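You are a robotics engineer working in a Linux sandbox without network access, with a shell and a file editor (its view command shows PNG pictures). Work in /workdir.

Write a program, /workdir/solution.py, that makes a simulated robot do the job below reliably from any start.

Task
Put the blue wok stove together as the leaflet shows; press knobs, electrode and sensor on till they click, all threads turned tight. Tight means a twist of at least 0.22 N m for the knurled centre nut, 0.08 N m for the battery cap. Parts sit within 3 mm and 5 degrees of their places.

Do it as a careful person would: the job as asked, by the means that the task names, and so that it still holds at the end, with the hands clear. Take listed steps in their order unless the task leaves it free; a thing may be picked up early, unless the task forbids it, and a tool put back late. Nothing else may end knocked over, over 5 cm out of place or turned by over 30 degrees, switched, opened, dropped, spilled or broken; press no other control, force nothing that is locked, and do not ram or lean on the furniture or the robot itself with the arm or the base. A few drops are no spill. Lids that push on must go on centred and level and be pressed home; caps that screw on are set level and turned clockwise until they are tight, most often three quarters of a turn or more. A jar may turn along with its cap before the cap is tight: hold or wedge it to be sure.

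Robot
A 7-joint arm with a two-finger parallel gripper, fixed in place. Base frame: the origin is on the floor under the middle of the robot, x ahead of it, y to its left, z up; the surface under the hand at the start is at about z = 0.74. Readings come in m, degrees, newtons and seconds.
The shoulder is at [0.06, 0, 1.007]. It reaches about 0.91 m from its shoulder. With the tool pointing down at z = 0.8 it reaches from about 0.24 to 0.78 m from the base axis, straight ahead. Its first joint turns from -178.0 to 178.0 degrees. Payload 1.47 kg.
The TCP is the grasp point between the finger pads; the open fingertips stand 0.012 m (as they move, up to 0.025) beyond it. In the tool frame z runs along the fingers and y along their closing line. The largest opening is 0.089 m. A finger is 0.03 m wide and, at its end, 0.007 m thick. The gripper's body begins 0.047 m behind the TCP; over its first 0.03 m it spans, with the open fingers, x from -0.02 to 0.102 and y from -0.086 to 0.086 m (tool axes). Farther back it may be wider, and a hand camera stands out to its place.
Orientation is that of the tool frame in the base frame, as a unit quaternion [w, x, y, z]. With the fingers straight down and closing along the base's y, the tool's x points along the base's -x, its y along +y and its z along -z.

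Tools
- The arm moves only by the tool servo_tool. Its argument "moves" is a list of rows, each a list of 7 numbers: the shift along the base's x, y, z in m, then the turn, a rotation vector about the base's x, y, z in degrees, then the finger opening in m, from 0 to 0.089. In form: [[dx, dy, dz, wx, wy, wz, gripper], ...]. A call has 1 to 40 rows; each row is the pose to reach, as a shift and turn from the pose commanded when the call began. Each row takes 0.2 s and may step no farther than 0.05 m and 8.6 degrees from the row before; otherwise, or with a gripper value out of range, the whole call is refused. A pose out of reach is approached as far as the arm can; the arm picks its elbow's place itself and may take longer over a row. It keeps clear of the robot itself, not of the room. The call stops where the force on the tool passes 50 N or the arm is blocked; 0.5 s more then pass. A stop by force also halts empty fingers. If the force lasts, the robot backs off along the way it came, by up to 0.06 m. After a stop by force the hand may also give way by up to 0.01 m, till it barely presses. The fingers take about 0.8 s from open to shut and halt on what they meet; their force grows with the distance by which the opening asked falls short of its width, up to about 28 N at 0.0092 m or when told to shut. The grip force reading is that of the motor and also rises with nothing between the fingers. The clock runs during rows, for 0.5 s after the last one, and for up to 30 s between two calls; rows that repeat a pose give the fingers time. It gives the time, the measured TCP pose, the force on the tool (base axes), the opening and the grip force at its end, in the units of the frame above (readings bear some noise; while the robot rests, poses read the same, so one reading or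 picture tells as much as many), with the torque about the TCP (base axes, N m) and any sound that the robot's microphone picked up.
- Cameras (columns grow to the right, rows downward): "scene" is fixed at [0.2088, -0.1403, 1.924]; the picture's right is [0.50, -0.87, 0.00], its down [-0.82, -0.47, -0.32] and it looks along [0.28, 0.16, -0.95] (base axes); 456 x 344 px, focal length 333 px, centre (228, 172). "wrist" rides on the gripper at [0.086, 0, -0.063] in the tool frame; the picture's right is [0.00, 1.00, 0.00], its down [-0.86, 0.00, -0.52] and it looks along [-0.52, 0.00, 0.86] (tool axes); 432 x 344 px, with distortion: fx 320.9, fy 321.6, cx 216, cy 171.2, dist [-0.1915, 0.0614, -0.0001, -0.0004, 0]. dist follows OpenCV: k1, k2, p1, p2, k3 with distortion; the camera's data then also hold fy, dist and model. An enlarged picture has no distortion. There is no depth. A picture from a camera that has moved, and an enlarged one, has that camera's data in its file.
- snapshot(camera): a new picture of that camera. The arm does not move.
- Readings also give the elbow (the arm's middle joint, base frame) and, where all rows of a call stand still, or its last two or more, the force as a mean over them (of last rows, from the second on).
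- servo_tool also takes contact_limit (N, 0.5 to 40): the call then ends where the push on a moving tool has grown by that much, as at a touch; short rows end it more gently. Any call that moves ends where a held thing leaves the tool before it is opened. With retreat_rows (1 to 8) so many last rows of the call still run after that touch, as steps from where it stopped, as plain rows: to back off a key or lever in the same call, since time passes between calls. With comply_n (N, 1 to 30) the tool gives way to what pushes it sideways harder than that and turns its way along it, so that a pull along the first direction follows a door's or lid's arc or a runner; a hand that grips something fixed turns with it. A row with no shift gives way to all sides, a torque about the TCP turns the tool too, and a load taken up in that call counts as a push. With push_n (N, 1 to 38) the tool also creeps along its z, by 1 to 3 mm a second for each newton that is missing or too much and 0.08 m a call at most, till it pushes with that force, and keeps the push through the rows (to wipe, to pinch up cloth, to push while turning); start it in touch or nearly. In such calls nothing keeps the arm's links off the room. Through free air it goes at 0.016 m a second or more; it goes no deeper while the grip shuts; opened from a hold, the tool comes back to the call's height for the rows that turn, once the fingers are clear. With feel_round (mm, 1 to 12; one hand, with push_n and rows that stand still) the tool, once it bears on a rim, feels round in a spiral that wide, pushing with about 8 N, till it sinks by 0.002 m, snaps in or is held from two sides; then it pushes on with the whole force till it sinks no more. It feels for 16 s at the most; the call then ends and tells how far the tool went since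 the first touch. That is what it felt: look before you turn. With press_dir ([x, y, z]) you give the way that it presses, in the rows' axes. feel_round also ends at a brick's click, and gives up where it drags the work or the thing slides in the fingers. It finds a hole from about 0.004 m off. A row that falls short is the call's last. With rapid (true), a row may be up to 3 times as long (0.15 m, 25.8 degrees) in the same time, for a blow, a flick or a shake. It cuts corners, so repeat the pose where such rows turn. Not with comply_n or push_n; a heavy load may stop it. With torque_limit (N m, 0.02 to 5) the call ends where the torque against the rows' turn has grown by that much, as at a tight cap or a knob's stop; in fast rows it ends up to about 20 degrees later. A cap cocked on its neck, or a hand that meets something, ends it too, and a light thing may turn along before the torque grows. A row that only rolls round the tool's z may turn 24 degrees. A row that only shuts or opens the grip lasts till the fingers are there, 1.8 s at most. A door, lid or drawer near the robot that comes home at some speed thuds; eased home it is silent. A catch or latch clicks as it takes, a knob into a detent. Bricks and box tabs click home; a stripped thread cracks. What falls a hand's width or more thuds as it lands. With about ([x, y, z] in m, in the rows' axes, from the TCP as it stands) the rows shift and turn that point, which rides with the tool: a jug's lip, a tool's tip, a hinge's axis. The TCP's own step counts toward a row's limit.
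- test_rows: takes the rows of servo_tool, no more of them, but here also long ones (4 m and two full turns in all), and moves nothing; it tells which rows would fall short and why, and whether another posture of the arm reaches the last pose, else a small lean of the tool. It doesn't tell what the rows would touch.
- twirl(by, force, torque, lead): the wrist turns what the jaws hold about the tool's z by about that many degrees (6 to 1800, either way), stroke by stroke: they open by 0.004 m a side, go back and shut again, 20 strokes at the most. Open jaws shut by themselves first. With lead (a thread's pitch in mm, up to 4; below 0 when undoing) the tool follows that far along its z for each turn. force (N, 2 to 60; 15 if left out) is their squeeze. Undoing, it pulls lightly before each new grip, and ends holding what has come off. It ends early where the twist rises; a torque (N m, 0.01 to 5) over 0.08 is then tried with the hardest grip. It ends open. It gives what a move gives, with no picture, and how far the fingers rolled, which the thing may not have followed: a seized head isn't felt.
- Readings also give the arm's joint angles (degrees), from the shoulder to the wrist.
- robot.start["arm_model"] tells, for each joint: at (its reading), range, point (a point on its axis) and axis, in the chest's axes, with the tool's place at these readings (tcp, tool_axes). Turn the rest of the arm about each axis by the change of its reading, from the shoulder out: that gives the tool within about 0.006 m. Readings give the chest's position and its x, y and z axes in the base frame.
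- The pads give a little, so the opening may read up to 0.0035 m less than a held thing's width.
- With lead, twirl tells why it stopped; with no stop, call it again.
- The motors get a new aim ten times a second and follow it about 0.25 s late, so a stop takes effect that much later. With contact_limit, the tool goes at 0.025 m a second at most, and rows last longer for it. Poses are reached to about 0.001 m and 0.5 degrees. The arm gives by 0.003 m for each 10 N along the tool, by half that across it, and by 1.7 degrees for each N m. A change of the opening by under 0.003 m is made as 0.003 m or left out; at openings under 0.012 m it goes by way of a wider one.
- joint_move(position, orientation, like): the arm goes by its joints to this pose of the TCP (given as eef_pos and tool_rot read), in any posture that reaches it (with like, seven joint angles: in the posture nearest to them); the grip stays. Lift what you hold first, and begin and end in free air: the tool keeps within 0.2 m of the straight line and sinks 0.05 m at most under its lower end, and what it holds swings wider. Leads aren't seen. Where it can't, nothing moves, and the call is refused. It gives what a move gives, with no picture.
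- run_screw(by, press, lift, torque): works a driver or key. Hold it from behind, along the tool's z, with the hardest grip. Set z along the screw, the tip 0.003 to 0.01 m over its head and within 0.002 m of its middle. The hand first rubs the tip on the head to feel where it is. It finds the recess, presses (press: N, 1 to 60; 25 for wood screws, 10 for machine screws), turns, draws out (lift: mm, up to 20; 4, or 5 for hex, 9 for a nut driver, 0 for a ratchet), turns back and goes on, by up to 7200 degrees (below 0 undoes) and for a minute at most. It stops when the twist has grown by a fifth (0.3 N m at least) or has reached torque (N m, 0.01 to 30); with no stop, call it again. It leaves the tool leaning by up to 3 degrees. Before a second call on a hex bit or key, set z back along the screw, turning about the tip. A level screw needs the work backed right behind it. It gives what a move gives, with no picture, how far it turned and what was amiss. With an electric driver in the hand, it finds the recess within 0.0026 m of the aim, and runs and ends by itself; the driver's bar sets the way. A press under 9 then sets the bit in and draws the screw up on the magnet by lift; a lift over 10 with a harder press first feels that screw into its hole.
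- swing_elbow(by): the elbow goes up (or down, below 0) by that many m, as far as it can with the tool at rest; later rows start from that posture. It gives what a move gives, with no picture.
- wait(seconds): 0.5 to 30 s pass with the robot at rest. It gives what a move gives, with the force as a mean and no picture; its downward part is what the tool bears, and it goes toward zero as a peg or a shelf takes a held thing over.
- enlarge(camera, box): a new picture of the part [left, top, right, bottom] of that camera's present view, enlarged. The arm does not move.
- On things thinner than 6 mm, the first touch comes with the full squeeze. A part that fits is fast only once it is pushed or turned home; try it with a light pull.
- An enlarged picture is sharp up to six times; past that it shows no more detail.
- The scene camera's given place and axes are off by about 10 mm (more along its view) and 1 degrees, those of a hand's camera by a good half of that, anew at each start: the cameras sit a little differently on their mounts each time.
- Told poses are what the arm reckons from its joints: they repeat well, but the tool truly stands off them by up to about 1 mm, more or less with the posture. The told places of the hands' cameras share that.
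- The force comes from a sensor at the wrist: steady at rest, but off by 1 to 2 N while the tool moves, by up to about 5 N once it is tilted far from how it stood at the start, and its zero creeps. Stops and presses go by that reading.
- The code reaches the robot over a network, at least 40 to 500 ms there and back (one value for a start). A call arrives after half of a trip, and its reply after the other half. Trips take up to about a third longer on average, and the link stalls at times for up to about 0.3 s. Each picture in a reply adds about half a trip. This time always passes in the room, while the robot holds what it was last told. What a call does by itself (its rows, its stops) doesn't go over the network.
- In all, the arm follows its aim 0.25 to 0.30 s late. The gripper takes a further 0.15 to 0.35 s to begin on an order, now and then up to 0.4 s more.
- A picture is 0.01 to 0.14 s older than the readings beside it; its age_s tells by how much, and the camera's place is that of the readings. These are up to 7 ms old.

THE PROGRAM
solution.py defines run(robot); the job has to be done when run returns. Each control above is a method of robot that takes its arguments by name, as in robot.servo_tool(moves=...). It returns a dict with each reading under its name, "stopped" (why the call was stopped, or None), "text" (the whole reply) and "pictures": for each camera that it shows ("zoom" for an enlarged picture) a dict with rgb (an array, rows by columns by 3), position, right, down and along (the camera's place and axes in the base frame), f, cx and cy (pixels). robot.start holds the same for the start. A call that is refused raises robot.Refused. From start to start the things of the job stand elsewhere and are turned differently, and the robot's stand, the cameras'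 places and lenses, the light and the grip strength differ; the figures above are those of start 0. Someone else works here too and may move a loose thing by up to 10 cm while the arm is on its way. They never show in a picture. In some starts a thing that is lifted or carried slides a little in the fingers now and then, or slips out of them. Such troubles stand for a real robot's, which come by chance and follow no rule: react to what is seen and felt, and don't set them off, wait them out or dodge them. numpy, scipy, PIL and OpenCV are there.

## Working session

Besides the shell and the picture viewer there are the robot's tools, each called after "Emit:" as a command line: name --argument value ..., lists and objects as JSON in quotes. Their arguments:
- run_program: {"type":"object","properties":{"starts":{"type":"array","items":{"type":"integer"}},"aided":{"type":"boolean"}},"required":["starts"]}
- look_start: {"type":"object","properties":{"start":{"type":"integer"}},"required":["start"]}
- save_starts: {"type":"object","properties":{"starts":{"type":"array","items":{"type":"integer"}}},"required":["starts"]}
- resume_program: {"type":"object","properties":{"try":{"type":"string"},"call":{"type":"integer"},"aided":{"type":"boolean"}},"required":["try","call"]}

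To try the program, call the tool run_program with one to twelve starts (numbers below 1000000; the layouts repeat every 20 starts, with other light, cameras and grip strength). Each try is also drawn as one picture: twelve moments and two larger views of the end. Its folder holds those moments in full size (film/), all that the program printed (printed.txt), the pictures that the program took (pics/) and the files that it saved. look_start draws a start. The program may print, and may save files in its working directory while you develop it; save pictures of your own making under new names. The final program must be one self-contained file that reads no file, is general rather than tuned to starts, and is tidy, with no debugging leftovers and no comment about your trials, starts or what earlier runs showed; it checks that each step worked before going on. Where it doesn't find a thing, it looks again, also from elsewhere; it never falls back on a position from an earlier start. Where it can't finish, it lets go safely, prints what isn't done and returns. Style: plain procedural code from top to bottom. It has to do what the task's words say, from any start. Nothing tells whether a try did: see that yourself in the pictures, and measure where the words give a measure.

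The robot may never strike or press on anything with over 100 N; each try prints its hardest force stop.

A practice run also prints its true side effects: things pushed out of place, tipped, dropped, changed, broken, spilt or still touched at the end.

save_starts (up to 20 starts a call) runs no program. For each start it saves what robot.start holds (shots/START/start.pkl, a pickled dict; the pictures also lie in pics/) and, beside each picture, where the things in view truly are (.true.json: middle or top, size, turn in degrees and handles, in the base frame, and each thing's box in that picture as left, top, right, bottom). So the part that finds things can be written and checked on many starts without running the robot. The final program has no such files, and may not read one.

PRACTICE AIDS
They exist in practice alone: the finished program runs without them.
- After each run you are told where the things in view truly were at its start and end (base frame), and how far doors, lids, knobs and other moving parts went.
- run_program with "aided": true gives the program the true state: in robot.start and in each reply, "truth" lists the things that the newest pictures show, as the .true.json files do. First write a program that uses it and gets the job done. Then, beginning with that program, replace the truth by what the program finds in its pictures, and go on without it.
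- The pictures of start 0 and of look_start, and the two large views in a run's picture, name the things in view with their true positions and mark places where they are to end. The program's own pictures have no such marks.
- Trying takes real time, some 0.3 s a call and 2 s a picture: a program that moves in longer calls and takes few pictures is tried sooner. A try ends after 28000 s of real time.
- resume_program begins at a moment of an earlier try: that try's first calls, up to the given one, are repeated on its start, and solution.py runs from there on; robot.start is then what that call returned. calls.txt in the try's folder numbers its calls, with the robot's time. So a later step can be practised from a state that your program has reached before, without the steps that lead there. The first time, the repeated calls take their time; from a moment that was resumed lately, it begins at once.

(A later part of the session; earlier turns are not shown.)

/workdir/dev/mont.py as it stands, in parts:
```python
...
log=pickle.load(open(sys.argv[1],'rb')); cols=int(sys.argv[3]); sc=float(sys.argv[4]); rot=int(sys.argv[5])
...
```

View /workdir/tmp/a.png

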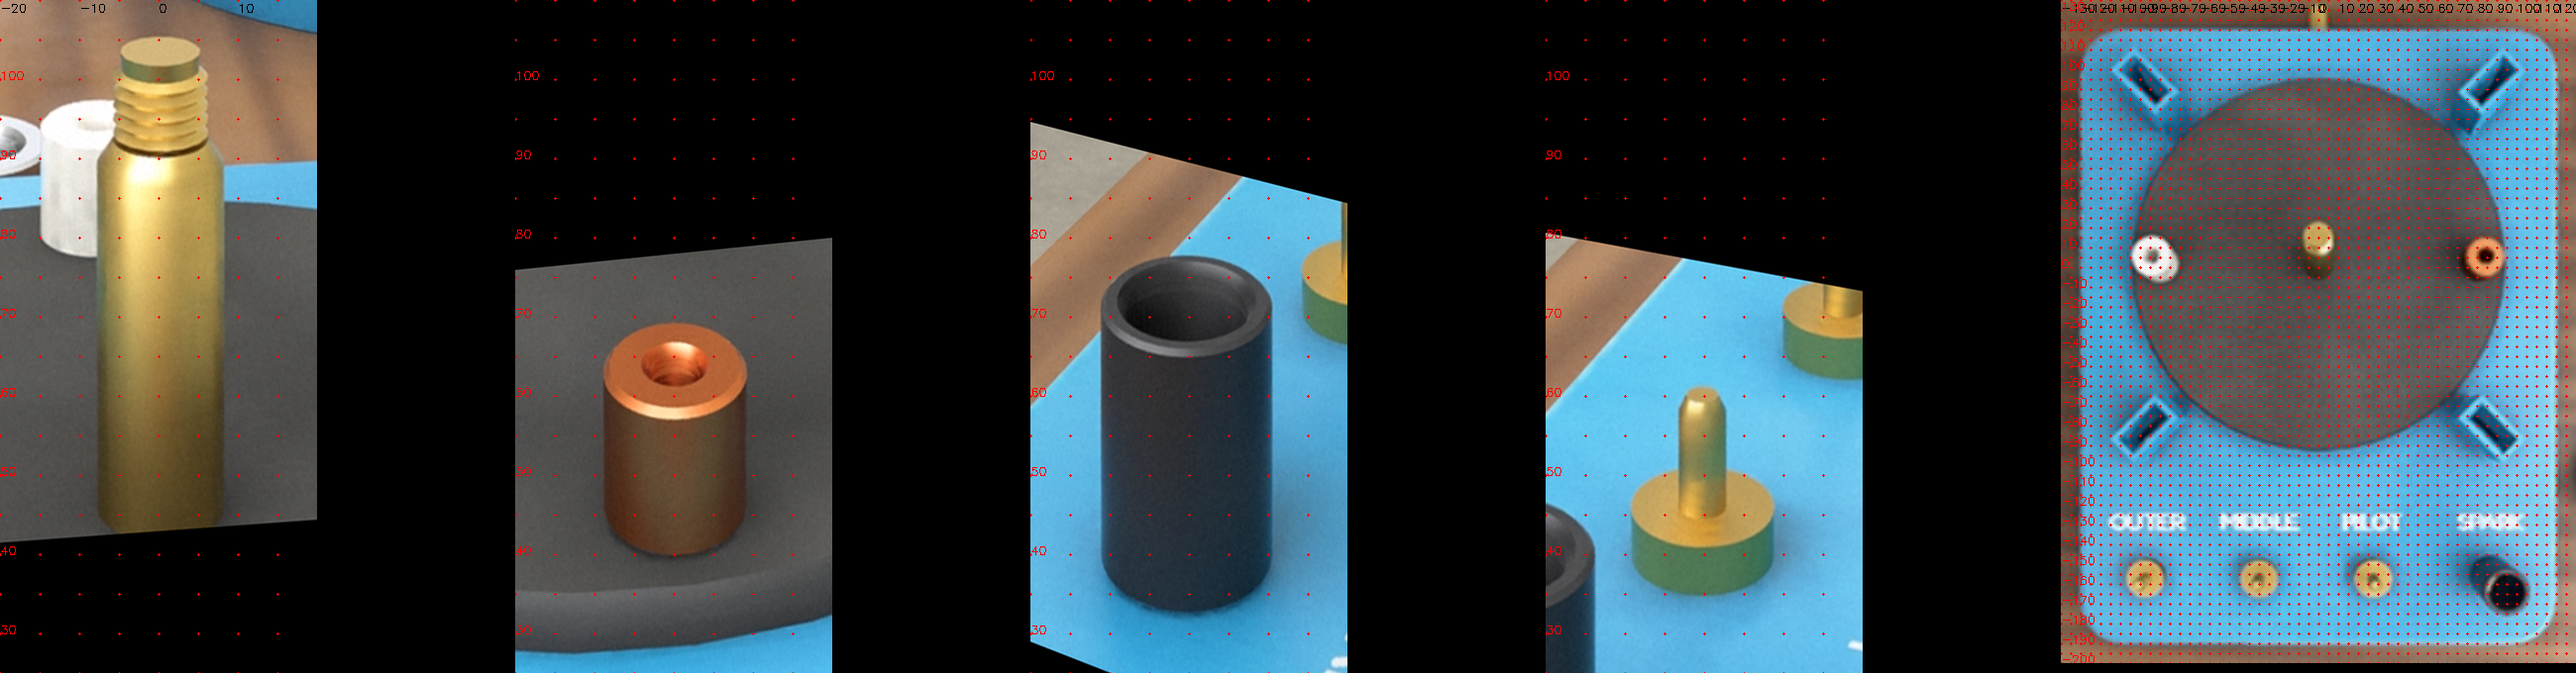

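```bash
cd /workdir && ls && cat dev/lib0.py && cat dev/met.py && cat dev/mont.py
```

```text
dev
pics
runs
shots
solution.py
start0
tmp
import numpy as np, pickle
from scipy.spatial.transform import Rotation as Rot
CAM_P=np.array([0.086,0,-0.063])
_a=np.radians(31.16)
CAM_R=np.array([[0,1,0],[-np.cos(_a),0,-np.sin(_a)],[-np.sin(_a),0,np.cos(_a)]]).T
S={}
def qR(q): return Rot.from_quat([q[1],q[2],q[3],q[0]]).as_matrix()
def Rq(R):
    q=Rot.from_matrix(R).as_quat(); return [float(q[3]),float(q[0]),float(q[1]),float(q[2])]
def Rz(d): return Rot.from_euler('z',d,degrees=True).as_matrix()
def Ry(d): return Rot.from_euler('y',d,degrees=True).as_matrix()
def down(yaw,pitch=0): return Rz(yaw)@Ry(pitch)@np.diag([-1.,1,-1])
def note(r):
    if 'eef_pos' in r:
        S['r']=r; S['p']=np.array(r['eef_pos']); S['R']=qR(r['tool_rot'])
    return r
def init(robot):
    S['robot']=robot; note(robot.start); S['g']=0.089; S['log']=[]
def go(p,R=None,g=None,step=0.04,**kw):
    robot=S['robot']
    if R is None: R=S['R']
    if g is not None: S['g']=g
    d=np.array(p)-S['p']; w=Rot.from_matrix(R@S['R'].T).as_rotvec(degrees=True)
    n=int(max(1,np.ceil(np.linalg.norm(d)/step),np.ceil(np.linalg.norm(w)/8)))
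    rows=[[*map(float,d*k/n),*map(float,w*k/n),S['g']] for k in range(1,n+1)]
    r=note(robot.servo_tool(moves=rows,**kw))
    e=np.linalg.norm(S['p']-p)
    print('go',np.round(p,4),'err',np.round((S['p']-p)*1000,1),np.round(Rot.from_matrix(R@S['R'].T).as_rotvec(degrees=True),2),r['stopped'],r['joint angles'],r['ft_force'])
    return r
def view(target,dist,yaw,elev):
    # camera looks at target from dist, heading yaw, elev deg below horizontal
    R=down(yaw,elev-(90-31.16))
    al=R@CAM_R[:,2]
    p=np.array(target)-al*dist-R@CAM_P
    return p,R
def shot(name,zoom=None,c=(216,171.2)):
    robot=S['robot']
    if zoom is None: r=robot.snapshot(camera='wrist'); pic=r['pictures']['wrist']
    else:
        w,h=216/zoom,172/zoom; c=(float(np.clip(c[0],w+.01,431.99-w)),float(np.clip(c[1],h+.01,343.99-h)))
        r=robot.enlarge(camera='wrist',box=[c[0]-w,c[1]-h,c[0]+w,c[1]+h]); pic=r['pictures']['zoom']
    S['log'].append(dict(name=name,pic=pic,p=S['p'].copy(),R=S['R'].copy(),truth=r.get('truth'),width=S['r']['width']))
    return pic
def dump(n='log.pkl'): pickle.dump(S['log'],open(n,'wb'))
def wrap(a): return (a+180)%360-180
def azim(p): return np.degrees(np.arctan2(p[1],p[0]-0.06))
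def jgo(p,R):
    robot=S['robot']
    w=np.array(p)-0.247*R[:,2]
    az=azim(w); yaw=np.degrees(np.arctan2(-R[0,1],R[1,1]))
    like=[float(az),10.,0.,90.,0.,70.,float(np.clip(wrap(az+180-yaw),-174,174))]
    try: r=note(robot.joint_move(position=[float(x) for x in p],orientation=Rq(R),like=like))
    except robot.Refused as e:
        print('refused',e); return None
    print('jgo',np.round(p,4),'err',np.round((S['p']-p)*1000,1),np.round(Rot.from_matrix(R@S['R'].T).as_rotvec(degrees=True),2),r['stopped'],r['joint angles'],r['ft_force'],r['clock'])
    return r
def proj(P):
    R=S['R']@CAM_R; c=S['p']+S['R']@CAM_P; v=R.T@(np.array(P)-c)
    x=v[:2]/v[2]; r2=x@x; x=x*(1-0.1915*r2+0.0614*r2*r2)
    return (216+320.9*x[0],171.2+321.6*x[1])
import pickle,numpy as np,cv2
from scipy.spatial.transform import Rotation as Rot
from scipy.optimize import least_squares
np.set_printoptions(precision=3,suppress=True,linewidth=170)
def told(pic): return np.array([pic['right'],pic['down'],pic['along']]).T, np.array(pic['position'])
def ortho(C):
    u,_,v=np.linalg.svd(C); return u@v
def proj(pic,C,c,P):
    v=(P-c)@C
    return v[:,:2]/v[:,2:]*pic['f']+[pic['cx'],pic['cy']]
def circ(x,y,z,r,n=48,a0=0,a1=360):
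    a=np.radians(np.linspace(a0,a1,n,endpoint=False))
    return np.c_[x+r*np.cos(a),y+r*np.sin(a),np.full(n,z)],np.c_[-np.sin(a),np.cos(a),0*a]
def seg(A,B,n=10):
    A=np.array(A,float);B=np.array(B,float);t=(np.arange(n)+.5)/n*.8+.1
    return A+(B-A)*t[:,None],np.tile((B-A)/np.linalg.norm(B-A),(n,1))
def rectg(x,y,z,ang,a,b):
    u=np.array([np.cos(ang),np.sin(ang),0]);v=np.array([-u[1],u[0],0]);c=np.array([x,y,z])
    K=[c+u*a+v*b,c-u*a+v*b,c-u*a-v*b,c+u*a-v*b]
    S=[seg(K[i],K[(i+1)%4],12 if i%2==0 else 6) for i in range(4)]
    return cat(S)
def cat(S): return np.vstack([s[0] for s in S]),np.vstack([s[1] for s in S])
def normals(pic,C,c,P,T):
    uv=proj(pic,C,c,P); t=proj(pic,C,c,P+T*1e-4)-uv; t/=np.linalg.norm(t,axis=1)[:,None]+1e-12
    return uv,np.c_[t[:,1],-t[:,0]]
def smooth(pic,s=0.9):
    if 'sm' not in pic: pic['sm']=cv2.GaussianBlur(pic['rgb'].astype('f4'),(0,0),s)
    return pic['sm']
def find(pic,uv,n,L):
    im=smooth(pic); s=np.arange(-L-1,L+1.01,0.5); t=np.c_[-n[:,1],n[:,0]]
    pr=0
    for k in (-1.5,0,1.5):
        Q=(uv[:,None]+t[:,None]*k+n[:,None]*s[None,:,None]-0.5).astype('f4')
        pr=pr+cv2.remap(im,Q[...,0],Q[...,1],cv2.INTER_LINEAR,borderMode=cv2.BORDER_REPLICATE)/3
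    g=np.linalg.norm(pr[:,2:]-pr[:,:-2],axis=2); s=s[1:-1]
    pk=(g[:,1:-1]>=g[:,2:])&(g[:,1:-1]>=g[:,:-2])
    sc=np.where(pk,np.sqrt(g[:,1:-1])*np.exp(-0.5*(s[1:-1]/(0.7*L))**2),0)
    i=sc.argmax(1)+1; r=np.arange(len(uv))
    a,b,c=g[r,i-1],g[r,i],g[r,i+1]
    d=s[i]+0.25*(a-c)/np.minimum(a-2*b+c,-1e-6)
    H,W=im.shape[:2]
    ok=(sc.max(1)>0)&(b>3)&(uv[:,0]>3)&(uv[:,0]<W-3)&(uv[:,1]>3)&(uv[:,1]<H-3)
    return uv+n*d[:,None],ok,b
def shift(pic,uv,n,R=60):
    im=cv2.GaussianBlur(pic['rgb'].astype('f4'),(0,0),1.6)
    gx=cv2.Sobel(im,cv2.CV_32F,1,0)/8; gy=cv2.Sobel(im,cv2.CV_32F,0,1)/8
    p=400
    xx,xy,yy=[np.pad((a*b).sum(2),p) for a,b in ((gx,gx),(gx,gy),(gy,gy))]
    acc=0
    for (u,v),(a,b) in zip(np.round(uv-.5).astype(int)+p,n):
        if min(u,v)<R or v+R+1>xx.shape[0] or u+R+1>xx.shape[1]: continue
        sl=np.s_[v-R:v+R+1,u-R:u+R+1]
        acc=acc+np.minimum(np.sqrt(np.maximum(a*a*xx[sl]+2*a*b*xy[sl]+b*b*yy[sl],0)),8)
    j,i=np.unravel_index(acc.argmax(),acc.shape)
    return np.array([i-R,j-R]),acc.max()/len(uv)
def draw(pic,uv,sc=1,col=(255,0,255),im=None):
    if im is None: im=cv2.resize(pic['rgb'][:,:,::-1],(int(432*sc),int(344*sc)),interpolation=cv2.INTER_CUBIC) if pic['rgb'].shape[1]==432 else cv2.resize(pic['rgb'][:,:,::-1],None,fx=sc,fy=sc)
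    for u,v in uv*sc:
        if abs(u)<5000 and abs(v)<5000: cv2.circle(im,(int(round((u-.5)*16)),int(round((v-.5)*16))),12,col,-1,cv2.LINE_AA,4)
    return im
def mont(ims,cols,out):
    h=max(i.shape[0] for i in ims);w=max(i.shape[1] for i in ims)
    ims=[np.pad(i,((0,h-i.shape[0]),(0,w-i.shape[1]),(0,0))) for i in ims]
    while len(ims)%cols: ims.append(ims[0]*0)
    cv2.imwrite(out,np.vstack([np.hstack(ims[i:i+cols]) for i in range(0,len(ims),cols)]))
import sys,pickle,cv2,numpy as np
# usage: mont.py log.pkl out.png cols scale rot idx...
log=pickle.load(open(sys.argv[1],'rb')); cols=int(sys.argv[3]); sc=float(sys.argv[4]); rot=int(sys.argv[5])
idx=[]
for a in sys.argv[6:]:
    if '-' in a: i,j=a.split('-'); idx+=list(range(int(i),min(int(j)+1,len(log))))
    else: idx.append(int(a))
ims=[]
for i in idx:
    im=log[i]['pic']['rgb'][:,:,::-1]
    if rot: im=im[::-1,::-1]
    im=cv2.resize(np.ascontiguousarray(im),(int(432*sc),int(344*sc)),interpolation=cv2.INTER_CUBIC)
    cv2.putText(im,f"{i} {log[i]['name']}",(3,15),0,0.5,(0,255,255),1)
    ims.append(im)
while len(ims)%cols: ims.append(ims[0]*0)
cv2.imwrite(sys.argv[2],np.vstack([np.hstack(ims[i:i+cols]) for i in range(0,len(ims),cols)]))
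```

View /workdir/start0/pics/000_scene.png

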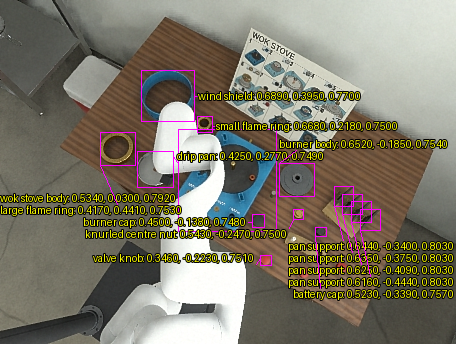

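```bash
cd /workdir && cat solution.py | tail -50; python3 dev/mont.py runs/010_start0/log.pkl tmp/a.png 4 1 0 0 5 10 15 20 21 22 23 1 2 3 4; python3 -c "
import pickle
L=pickle.load(open('runs/010_start0/log.pkl','rb'))
print(L[0]['truth']); print({k:v for k,v in L[0]['pic'].items() if k!='rgb'}); print({k:v for k,v in L[1]['pic'].items() if k!='rgb'})
"
```

```text
    # camera looks at target from dist, heading yaw, elev deg below horizontal
    R=down(yaw,elev-(90-31.16))
    al=R@CAM_R[:,2]
    p=np.array(target)-al*dist-R@CAM_P
    return p,R
def shot(name,zoom=None,c=(216,171.2)):
    robot=S['robot']
    if zoom is None: r=robot.snapshot(camera='wrist'); pic=r['pictures']['wrist']
    else:
        w,h=216/zoom,172/zoom; c=(float(np.clip(c[0],w+.01,431.99-w)),float(np.clip(c[1],h+.01,343.99-h)))
        r=robot.enlarge(camera='wrist',box=[c[0]-w,c[1]-h,c[0]+w,c[1]+h]); pic=r['pictures']['zoom']
    S['log'].append(dict(name=name,pic=pic,p=S['p'].copy(),R=S['R'].copy(),truth=r.get('truth'),width=S['r']['width']))
    return pic
def dump(n='log.pkl'): pickle.dump(S['log'],open(n,'wb'))
def wrap(a): return (a+180)%360-180
def azim(p): return np.degrees(np.arctan2(p[1],p[0]-0.06))
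def jgo(p,R):
    robot=S['robot']
    w=np.array(p)-0.247*R[:,2]
    az=azim(w); yaw=np.degrees(np.arctan2(-R[0,1],R[1,1]))
    like=[float(az),10.,0.,90.,0.,70.,float(np.clip(wrap(az+180-yaw),-174,174))]
    try: r=note(robot.joint_move(position=[float(x) for x in p],orientation=Rq(R),like=like))
    except robot.Refused as e:
        print('refused',e); return None
    print('jgo',np.round(p,4),'err',np.round((S['p']-p)*1000,1),np.round(Rot.from_matrix(R@S['R'].T).as_rotvec(degrees=True),2),r['stopped'],r['joint angles'],r['ft_force'],r['clock'])
    return r
def proj(P):
    R=S['R']@CAM_R; c=S['p']+S['R']@CAM_P; v=R.T@(np.array(P)-c)
    x=v[:2]/v[2]; r2=x@x; x=x*(1-0.1915*r2+0.0614*r2*r2)
    return (216+320.9*x[0],171.2+321.6*x[1])
import builtins
def run(robot):
    global print
    print=lambda *a:None
    init(robot)
    st=[t for t in robot.start['truth'] if t['name']=='wok stove body'][0]
    c=np.array(st['centre']); az=azim(c)
    go([*S['p'][:2],1.12])
    for k,da in enumerate((0,35,-25,-52)):
        a=az+da; u=np.array([np.cos(np.radians(a)),np.sin(np.radians(a)),0])
        if not jgo(*view(np.array([0.06,0,0.74])+u*0.52,0.58,a+180,90)): builtins.print('no',k); continue
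        shot('wide',1.01)
        for cc in ((115,92),(317,92),(115,252),(317,252)): shot('tile',1.88,cc)
    ya=np.radians(st['yaw']+90); ex=np.array([np.cos(ya),np.sin(ya),0]); ey=np.array([-ex[1],ex[0],0])
    stud=c+ex*0.026; stud[2]=0.79
    for rel in (45,135,225,315):
        if not jgo(*view(stud-ex*0.04,0.30,az+rel,58.84)): builtins.print('no',rel); continue
        shot('stove',1.01)
        for a,b in ((-.12,-.055),(-.12,.055),(.04,-.05),(.04,.05)): shot('cal',2.8,proj(stud+ex*a+ey*b))
    dump()
[{'name': 'wok stove body', 'centre': [0.534, 0.03, 0.792], 'size': [0.24, 0.328, 0.103], 'yaw': -90.0, 'tilt': 0, 'foot_top_z': [0.74, 0.843]}, {'name': 'drip pan', 'centre': [0.425, 0.277, 0.749], 'size': [0.132, 0.132, 0.018], 'yaw': -9.0, 'tilt': 0, 'foot_top_z': [0.74, 0.758]}, {'name': 'air collar', 'centre': [0.546, 0.216, 0.749], 'size': [0.03, 0.03, 0.018], 'yaw': -117.0, 'tilt': 0, 'foot_top_z': [0.74, 0.758]}, {'name': 'burner body', 'centre': [0.652, -0.185, 0.754], 'size': [0.122, 0.122, 0.028], 'yaw': -91.0, 'tilt': 0, 'foot_top_z': [0.74, 0.768]}, {'name': 'large flame ring', 'centre': [0.417, 0.441, 0.753], 'size': [0.122, 0.122, 0.026], 'yaw': 102.0, 'tilt': 0, 'foot_top_z': [0.74, 0.766]}, {'name': 'small flame ring', 'centre': [0.668, 0.218, 0.75], 'size': [0.056, 0.056, 0.02], 'yaw': -83.0, 'tilt': 0, 'foot_top_z': [0.74, 0.76]}, {'name': 'burner cap', 'centre': [0.45, -0.138, 0.748], 'size': [0.042, 0.042, 0.016], 'yaw': 16.0, 'tilt': 0, 'foot_top_z': [0.74, 0.756]}, {'name': 'wind shield', 'centre': [0.689, 0.395, 0.77], 'size': [0.195, 0.195, 0.06], 'yaw': 23.0, 'tilt': 0, 'foot_top_z': [0.74, 0.8]}, {'name': 'igniter battery', 'centre': [0.553, -0.138, 0.765], 'size': [0.014, 0.014, 0.05], 'yaw': -33.0, 'tilt': 0, 'foot_top_z': [0.74, 0.79]}, {'name':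 'pan support', 'centre': [0.644, -0.34, 0.803], 'size': [0.088, 0.006, 0.103], 'yaw': -15.0, 'tilt': 0, 'foot_top_z': [0.752, 0.855]}, {'name': 'pan support', 'centre': [0.635, -0.375, 0.803], 'size': [0.088, 0.006, 0.103], 'yaw': -15.0, 'tilt': 0, 'foot_top_z': [0.752, 0.855]}, {'name': 'pan support', 'centre': [0.625, -0.409, 0.803], 'size': [0.088, 0.006, 0.103], 'yaw': -15.0, 'tilt': 0, 'foot_top_z': [0.752, 0.855]}, {'name': 'pan support', 'centre': [0.616, -0.444, 0.803], 'size': [0.088, 0.006, 0.103], 'yaw': -15.0, 'tilt': 0, 'foot_top_z': [0.752, 0.855]}, {'name': 'knurled centre nut', 'centre': [0.543, -0.247, 0.75], 'size': [0.034, 0.034, 0.021], 'yaw': -177.0, 'tilt': 0, 'foot_top_z': [0.74, 0.761]}, {'name': 'spark electrode', 'centre': [0.45, -0.269, 0.776], 'size': [0.013, 0.013, 0.056], 'yaw': -86.0, 'tilt': 0, 'foot_top_z': [0.748, 0.804]}, {'name': 'flame sensor', 'centre': [0.454, -0.319, 0.776], 'size': [0.013, 0.013, 0.056], 'yaw': -86.0, 'tilt': 0, 'foot_top_z': [0.748, 0.804]}]
{'position': array([0.5782, 0.0322, 1.321 ]), 'right': array([ 6.140e-02, -9.981e-01,  2.000e-04]), 'down': array([-9.981e-01, -6.140e-02, -4.000e-04]), 'along': array([ 4.e-04, -2.e-04, -1.e+00]), 'f': 282.7, 'cx': 215.6, 'cy': 171.3, 'age_s': 0.099}
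{'position': array([0.5782, 0.0322, 1.3209]), 'right': array([ 6.160e-02, -9.981e-01,  3.000e-04]), 'down': array([-9.981e-01, -6.160e-02, -2.000e-04]), 'along': array([ 2.e-04, -3.e-04, -1.e+00]), 'f': 528.2, 'cx': 407.1, 'cy': 320.9, 'age_s': 0.118}
```

View /workdir/tmp/a.png

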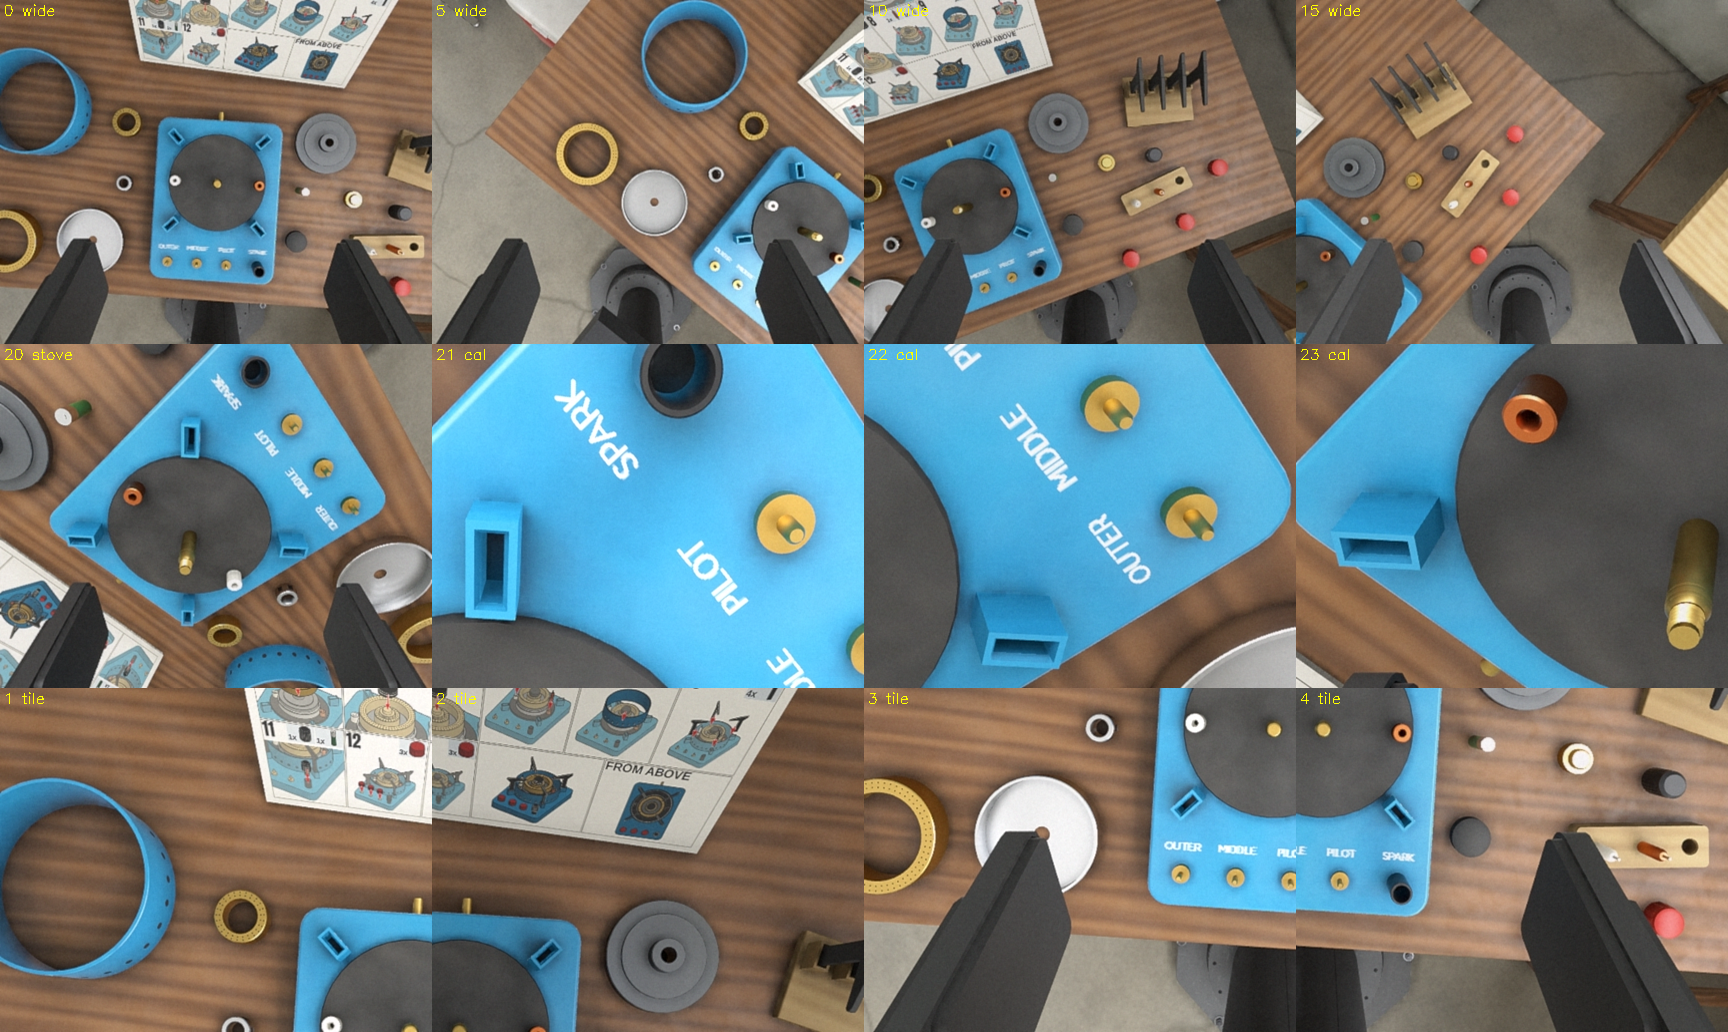

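```bash
cd /workdir && python3 -c "
import pickle,glob
for d in ('007','008','005','006'):
    f=glob.glob('runs/%s_*/log.pkl'%d)[0]
    L=pickle.load(open(f,'rb')); print(f,[(i,l['name']) for i,l in enumerate(L)])
"
```

```text
runs/007_start0/log.pkl [(0, 'all'), (1, 'pan'), (2, 'collar'), (3, 'large'), (4, 'small'), (5, 'shield'), (6, 'all'), (7, 'pan'), (8, 'collar'), (9, 'large'), (10, 'small'), (11, 'shield'), (12, 'all'), (13, 'pan'), (14, 'collar'), (15, 'large'), (16, 'small'), (17, 'shield'), (18, 'all'), (19, 'pan'), (20, 'collar'), (21, 'large'), (22, 'small'), (23, 'shield'), (24, 'all'), (25, 'burner'), (26, 'cap'), (27, 'batt'), (28, 'nut'), (29, 'bcap'), (30, 'knob'), (31, 'rack'), (32, 'sup'), (33, 'holder'), (34, 'all'), (35, 'burner'), (36, 'cap'), (37, 'batt'), (38, 'nut'), (39, 'bcap'), (40, 'knob'), (41, 'rack'), (42, 'sup'), (43, 'holder'), (44, 'all'), (45, 'burner'), (46, 'cap'), (47, 'batt'), (48, 'nut'), (49, 'bcap'), (50, 'knob'), (51, 'rack'), (52, 'sup'), (53, 'holder'), (54, 'all'), (55, 'burner'), (56, 'cap'), (57, 'batt'), (58, 'nut'), (59, 'bcap'), (60, 'knob'), (61, 'rack'), (62, 'sup'), (63, 'holder'), (64, 'all'), (65, 'burner'), (66, 'cap'), (67, 'batt'), (68, 'nut'), (69, 'bcap'), (70, 'knob'), (71, 'rack'), (72, 'sup'), (73, 'holder')]
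runs/008_start0/log.pkl [(0, 'rack'), (1, 'sup'), (2, 'suptop'), (3, 'rack'), (4, 'sup'), (5, 'suptop'), (6, 'rack'), (7, 'sup'), (8, 'suptop'), (9, 'holder'), (10, 'elec'), (11, 'sens'), (12, 'holder'), (13, 'elec'), (14, 'sens'), (15, 'holder'), (16, 'elec'), (17, 'sens'), (18, 'holder'), (19, 'elec'), (20, 'sens')]
runs/005_start0/log.pkl [(0, 'fing'), (1, 'fing'), (2, 'fing30'), (3, 'fing30'), (4, 'fing0'), (5, 'fing0'), (6, 'stove'), (7, 'stove1'), (8, 'stud'), (9, 'white'), (10, 'orange'), (11, 'tube'), (12, 'v1'), (13, 'v3'), (14, 's1'), (15, 's2'), (16, 's3'), (17, 's4'), (18, 'stove'), (19, 'stove1'), (20, 'stud'), (21, 'white'), (22, 'orange'), (23, 'tube'), (24, 'v1'), (25, 'v3'), (26, 's1'), (27, 's2'), (28, 's3'), (29, 's4'), (30, 'stove'), (31, 'stove1'), (32, 'stud'), (33, 'white'), (34, 'orange'), (35, 'tube'), (36, 'v1'), (37, 'v3'), (38, 's1'), (39, 's2'), (40, 's3'), (41, 's4'), (42, 'stove'), (43, 'stove1'), (44, 'stud'), (45, 'white'), (46, 'orange'), (47, 'tube'), (48, 'v1'), (49, 'v3'), (50, 's1'), (51, 's2'), (52, 's3'), (53, 's4'), (54, 'stove'), (55, 'stove1'), (56, 'stud'), (57, 'white'), (58, 'orange'), (59, 'tube'), (60, 'v1'), (61, 'v3'), (62, 's1'), (63, 's2'), (64, 's3'), (65, 's4'), (66, 'stove'), (67, 'stove1'), (68, 'stud'), (69, 'white'), (70, 'orange'), (71, 'tube'), (72, 'v1'), (73, 'v3'), (74, 's1'), (75, 's2'), (76, 's3'), (77, 's4')]
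runs/006_start0/log.pkl [(0, 'stove1'), (1, 'stud'), (2, 'white'), (3, 'orange'), (4, 'tube'), (5, 'v1'), (6, 'v2'), (7, 'v3'), (8, 's1'), (9, 's2'), (10, 's3'), (11, 's4'), (12, 'stove1'), (13, 'stud'), (14, 'white'), (15, 'orange'), (16, 'tube'), (17, 'v1'), (18, 'v2'), (19, 'v3'), (20, 's1'), (21, 's2'), (22, 's3'), (23, 's4'), (24, 'stove1'), (25, 'stud'), (26, 'white'), (27, 'orange'), (28, 'tube'), (29, 'v1'), (30, 'v2'), (31, 'v3'), (32, 's1'), (33, 's2'), (34, 's3'), (35, 's4'), (36, 'stove1'), (37, 'stud'), (38, 'white'), (39, 'orange'), (40, 'tube'), (41, 'v1'), (42, 'v2'), (43, 'v3'), (44, 's1'), (45, 's2'), (46, 's3'), (47, 's4'), (48, 'stove1'), (49, 'stud'), (50, 'white'), (51, 'orange'), (52, 'tube'), (53, 'v1'), (54, 'v2'), (55, 'v3'), (56, 's1'), (57, 's2'), (58, 's3'), (59, 's4'), (60, 'stove1'), (61, 'stud'), (62, 'white'), (63, 'orange'), (64, 'tube'), (65, 'v1'), (66, 'v2'), (67, 'v3'), (68, 's1'), (69, 's2'), (70, 's3'), (71, 's4')]
```

```bash
cd /workdir && python3 dev/mont.py runs/007_start0/log.pkl tmp/a.png 5 0.85 0 19-23 55-63 73; python3 dev/mont.py runs/008_start0/log.pkl tmp/b.png 4 0.9 0 0 1 3 6 9 10 11 12
```

```text
(no output)
```

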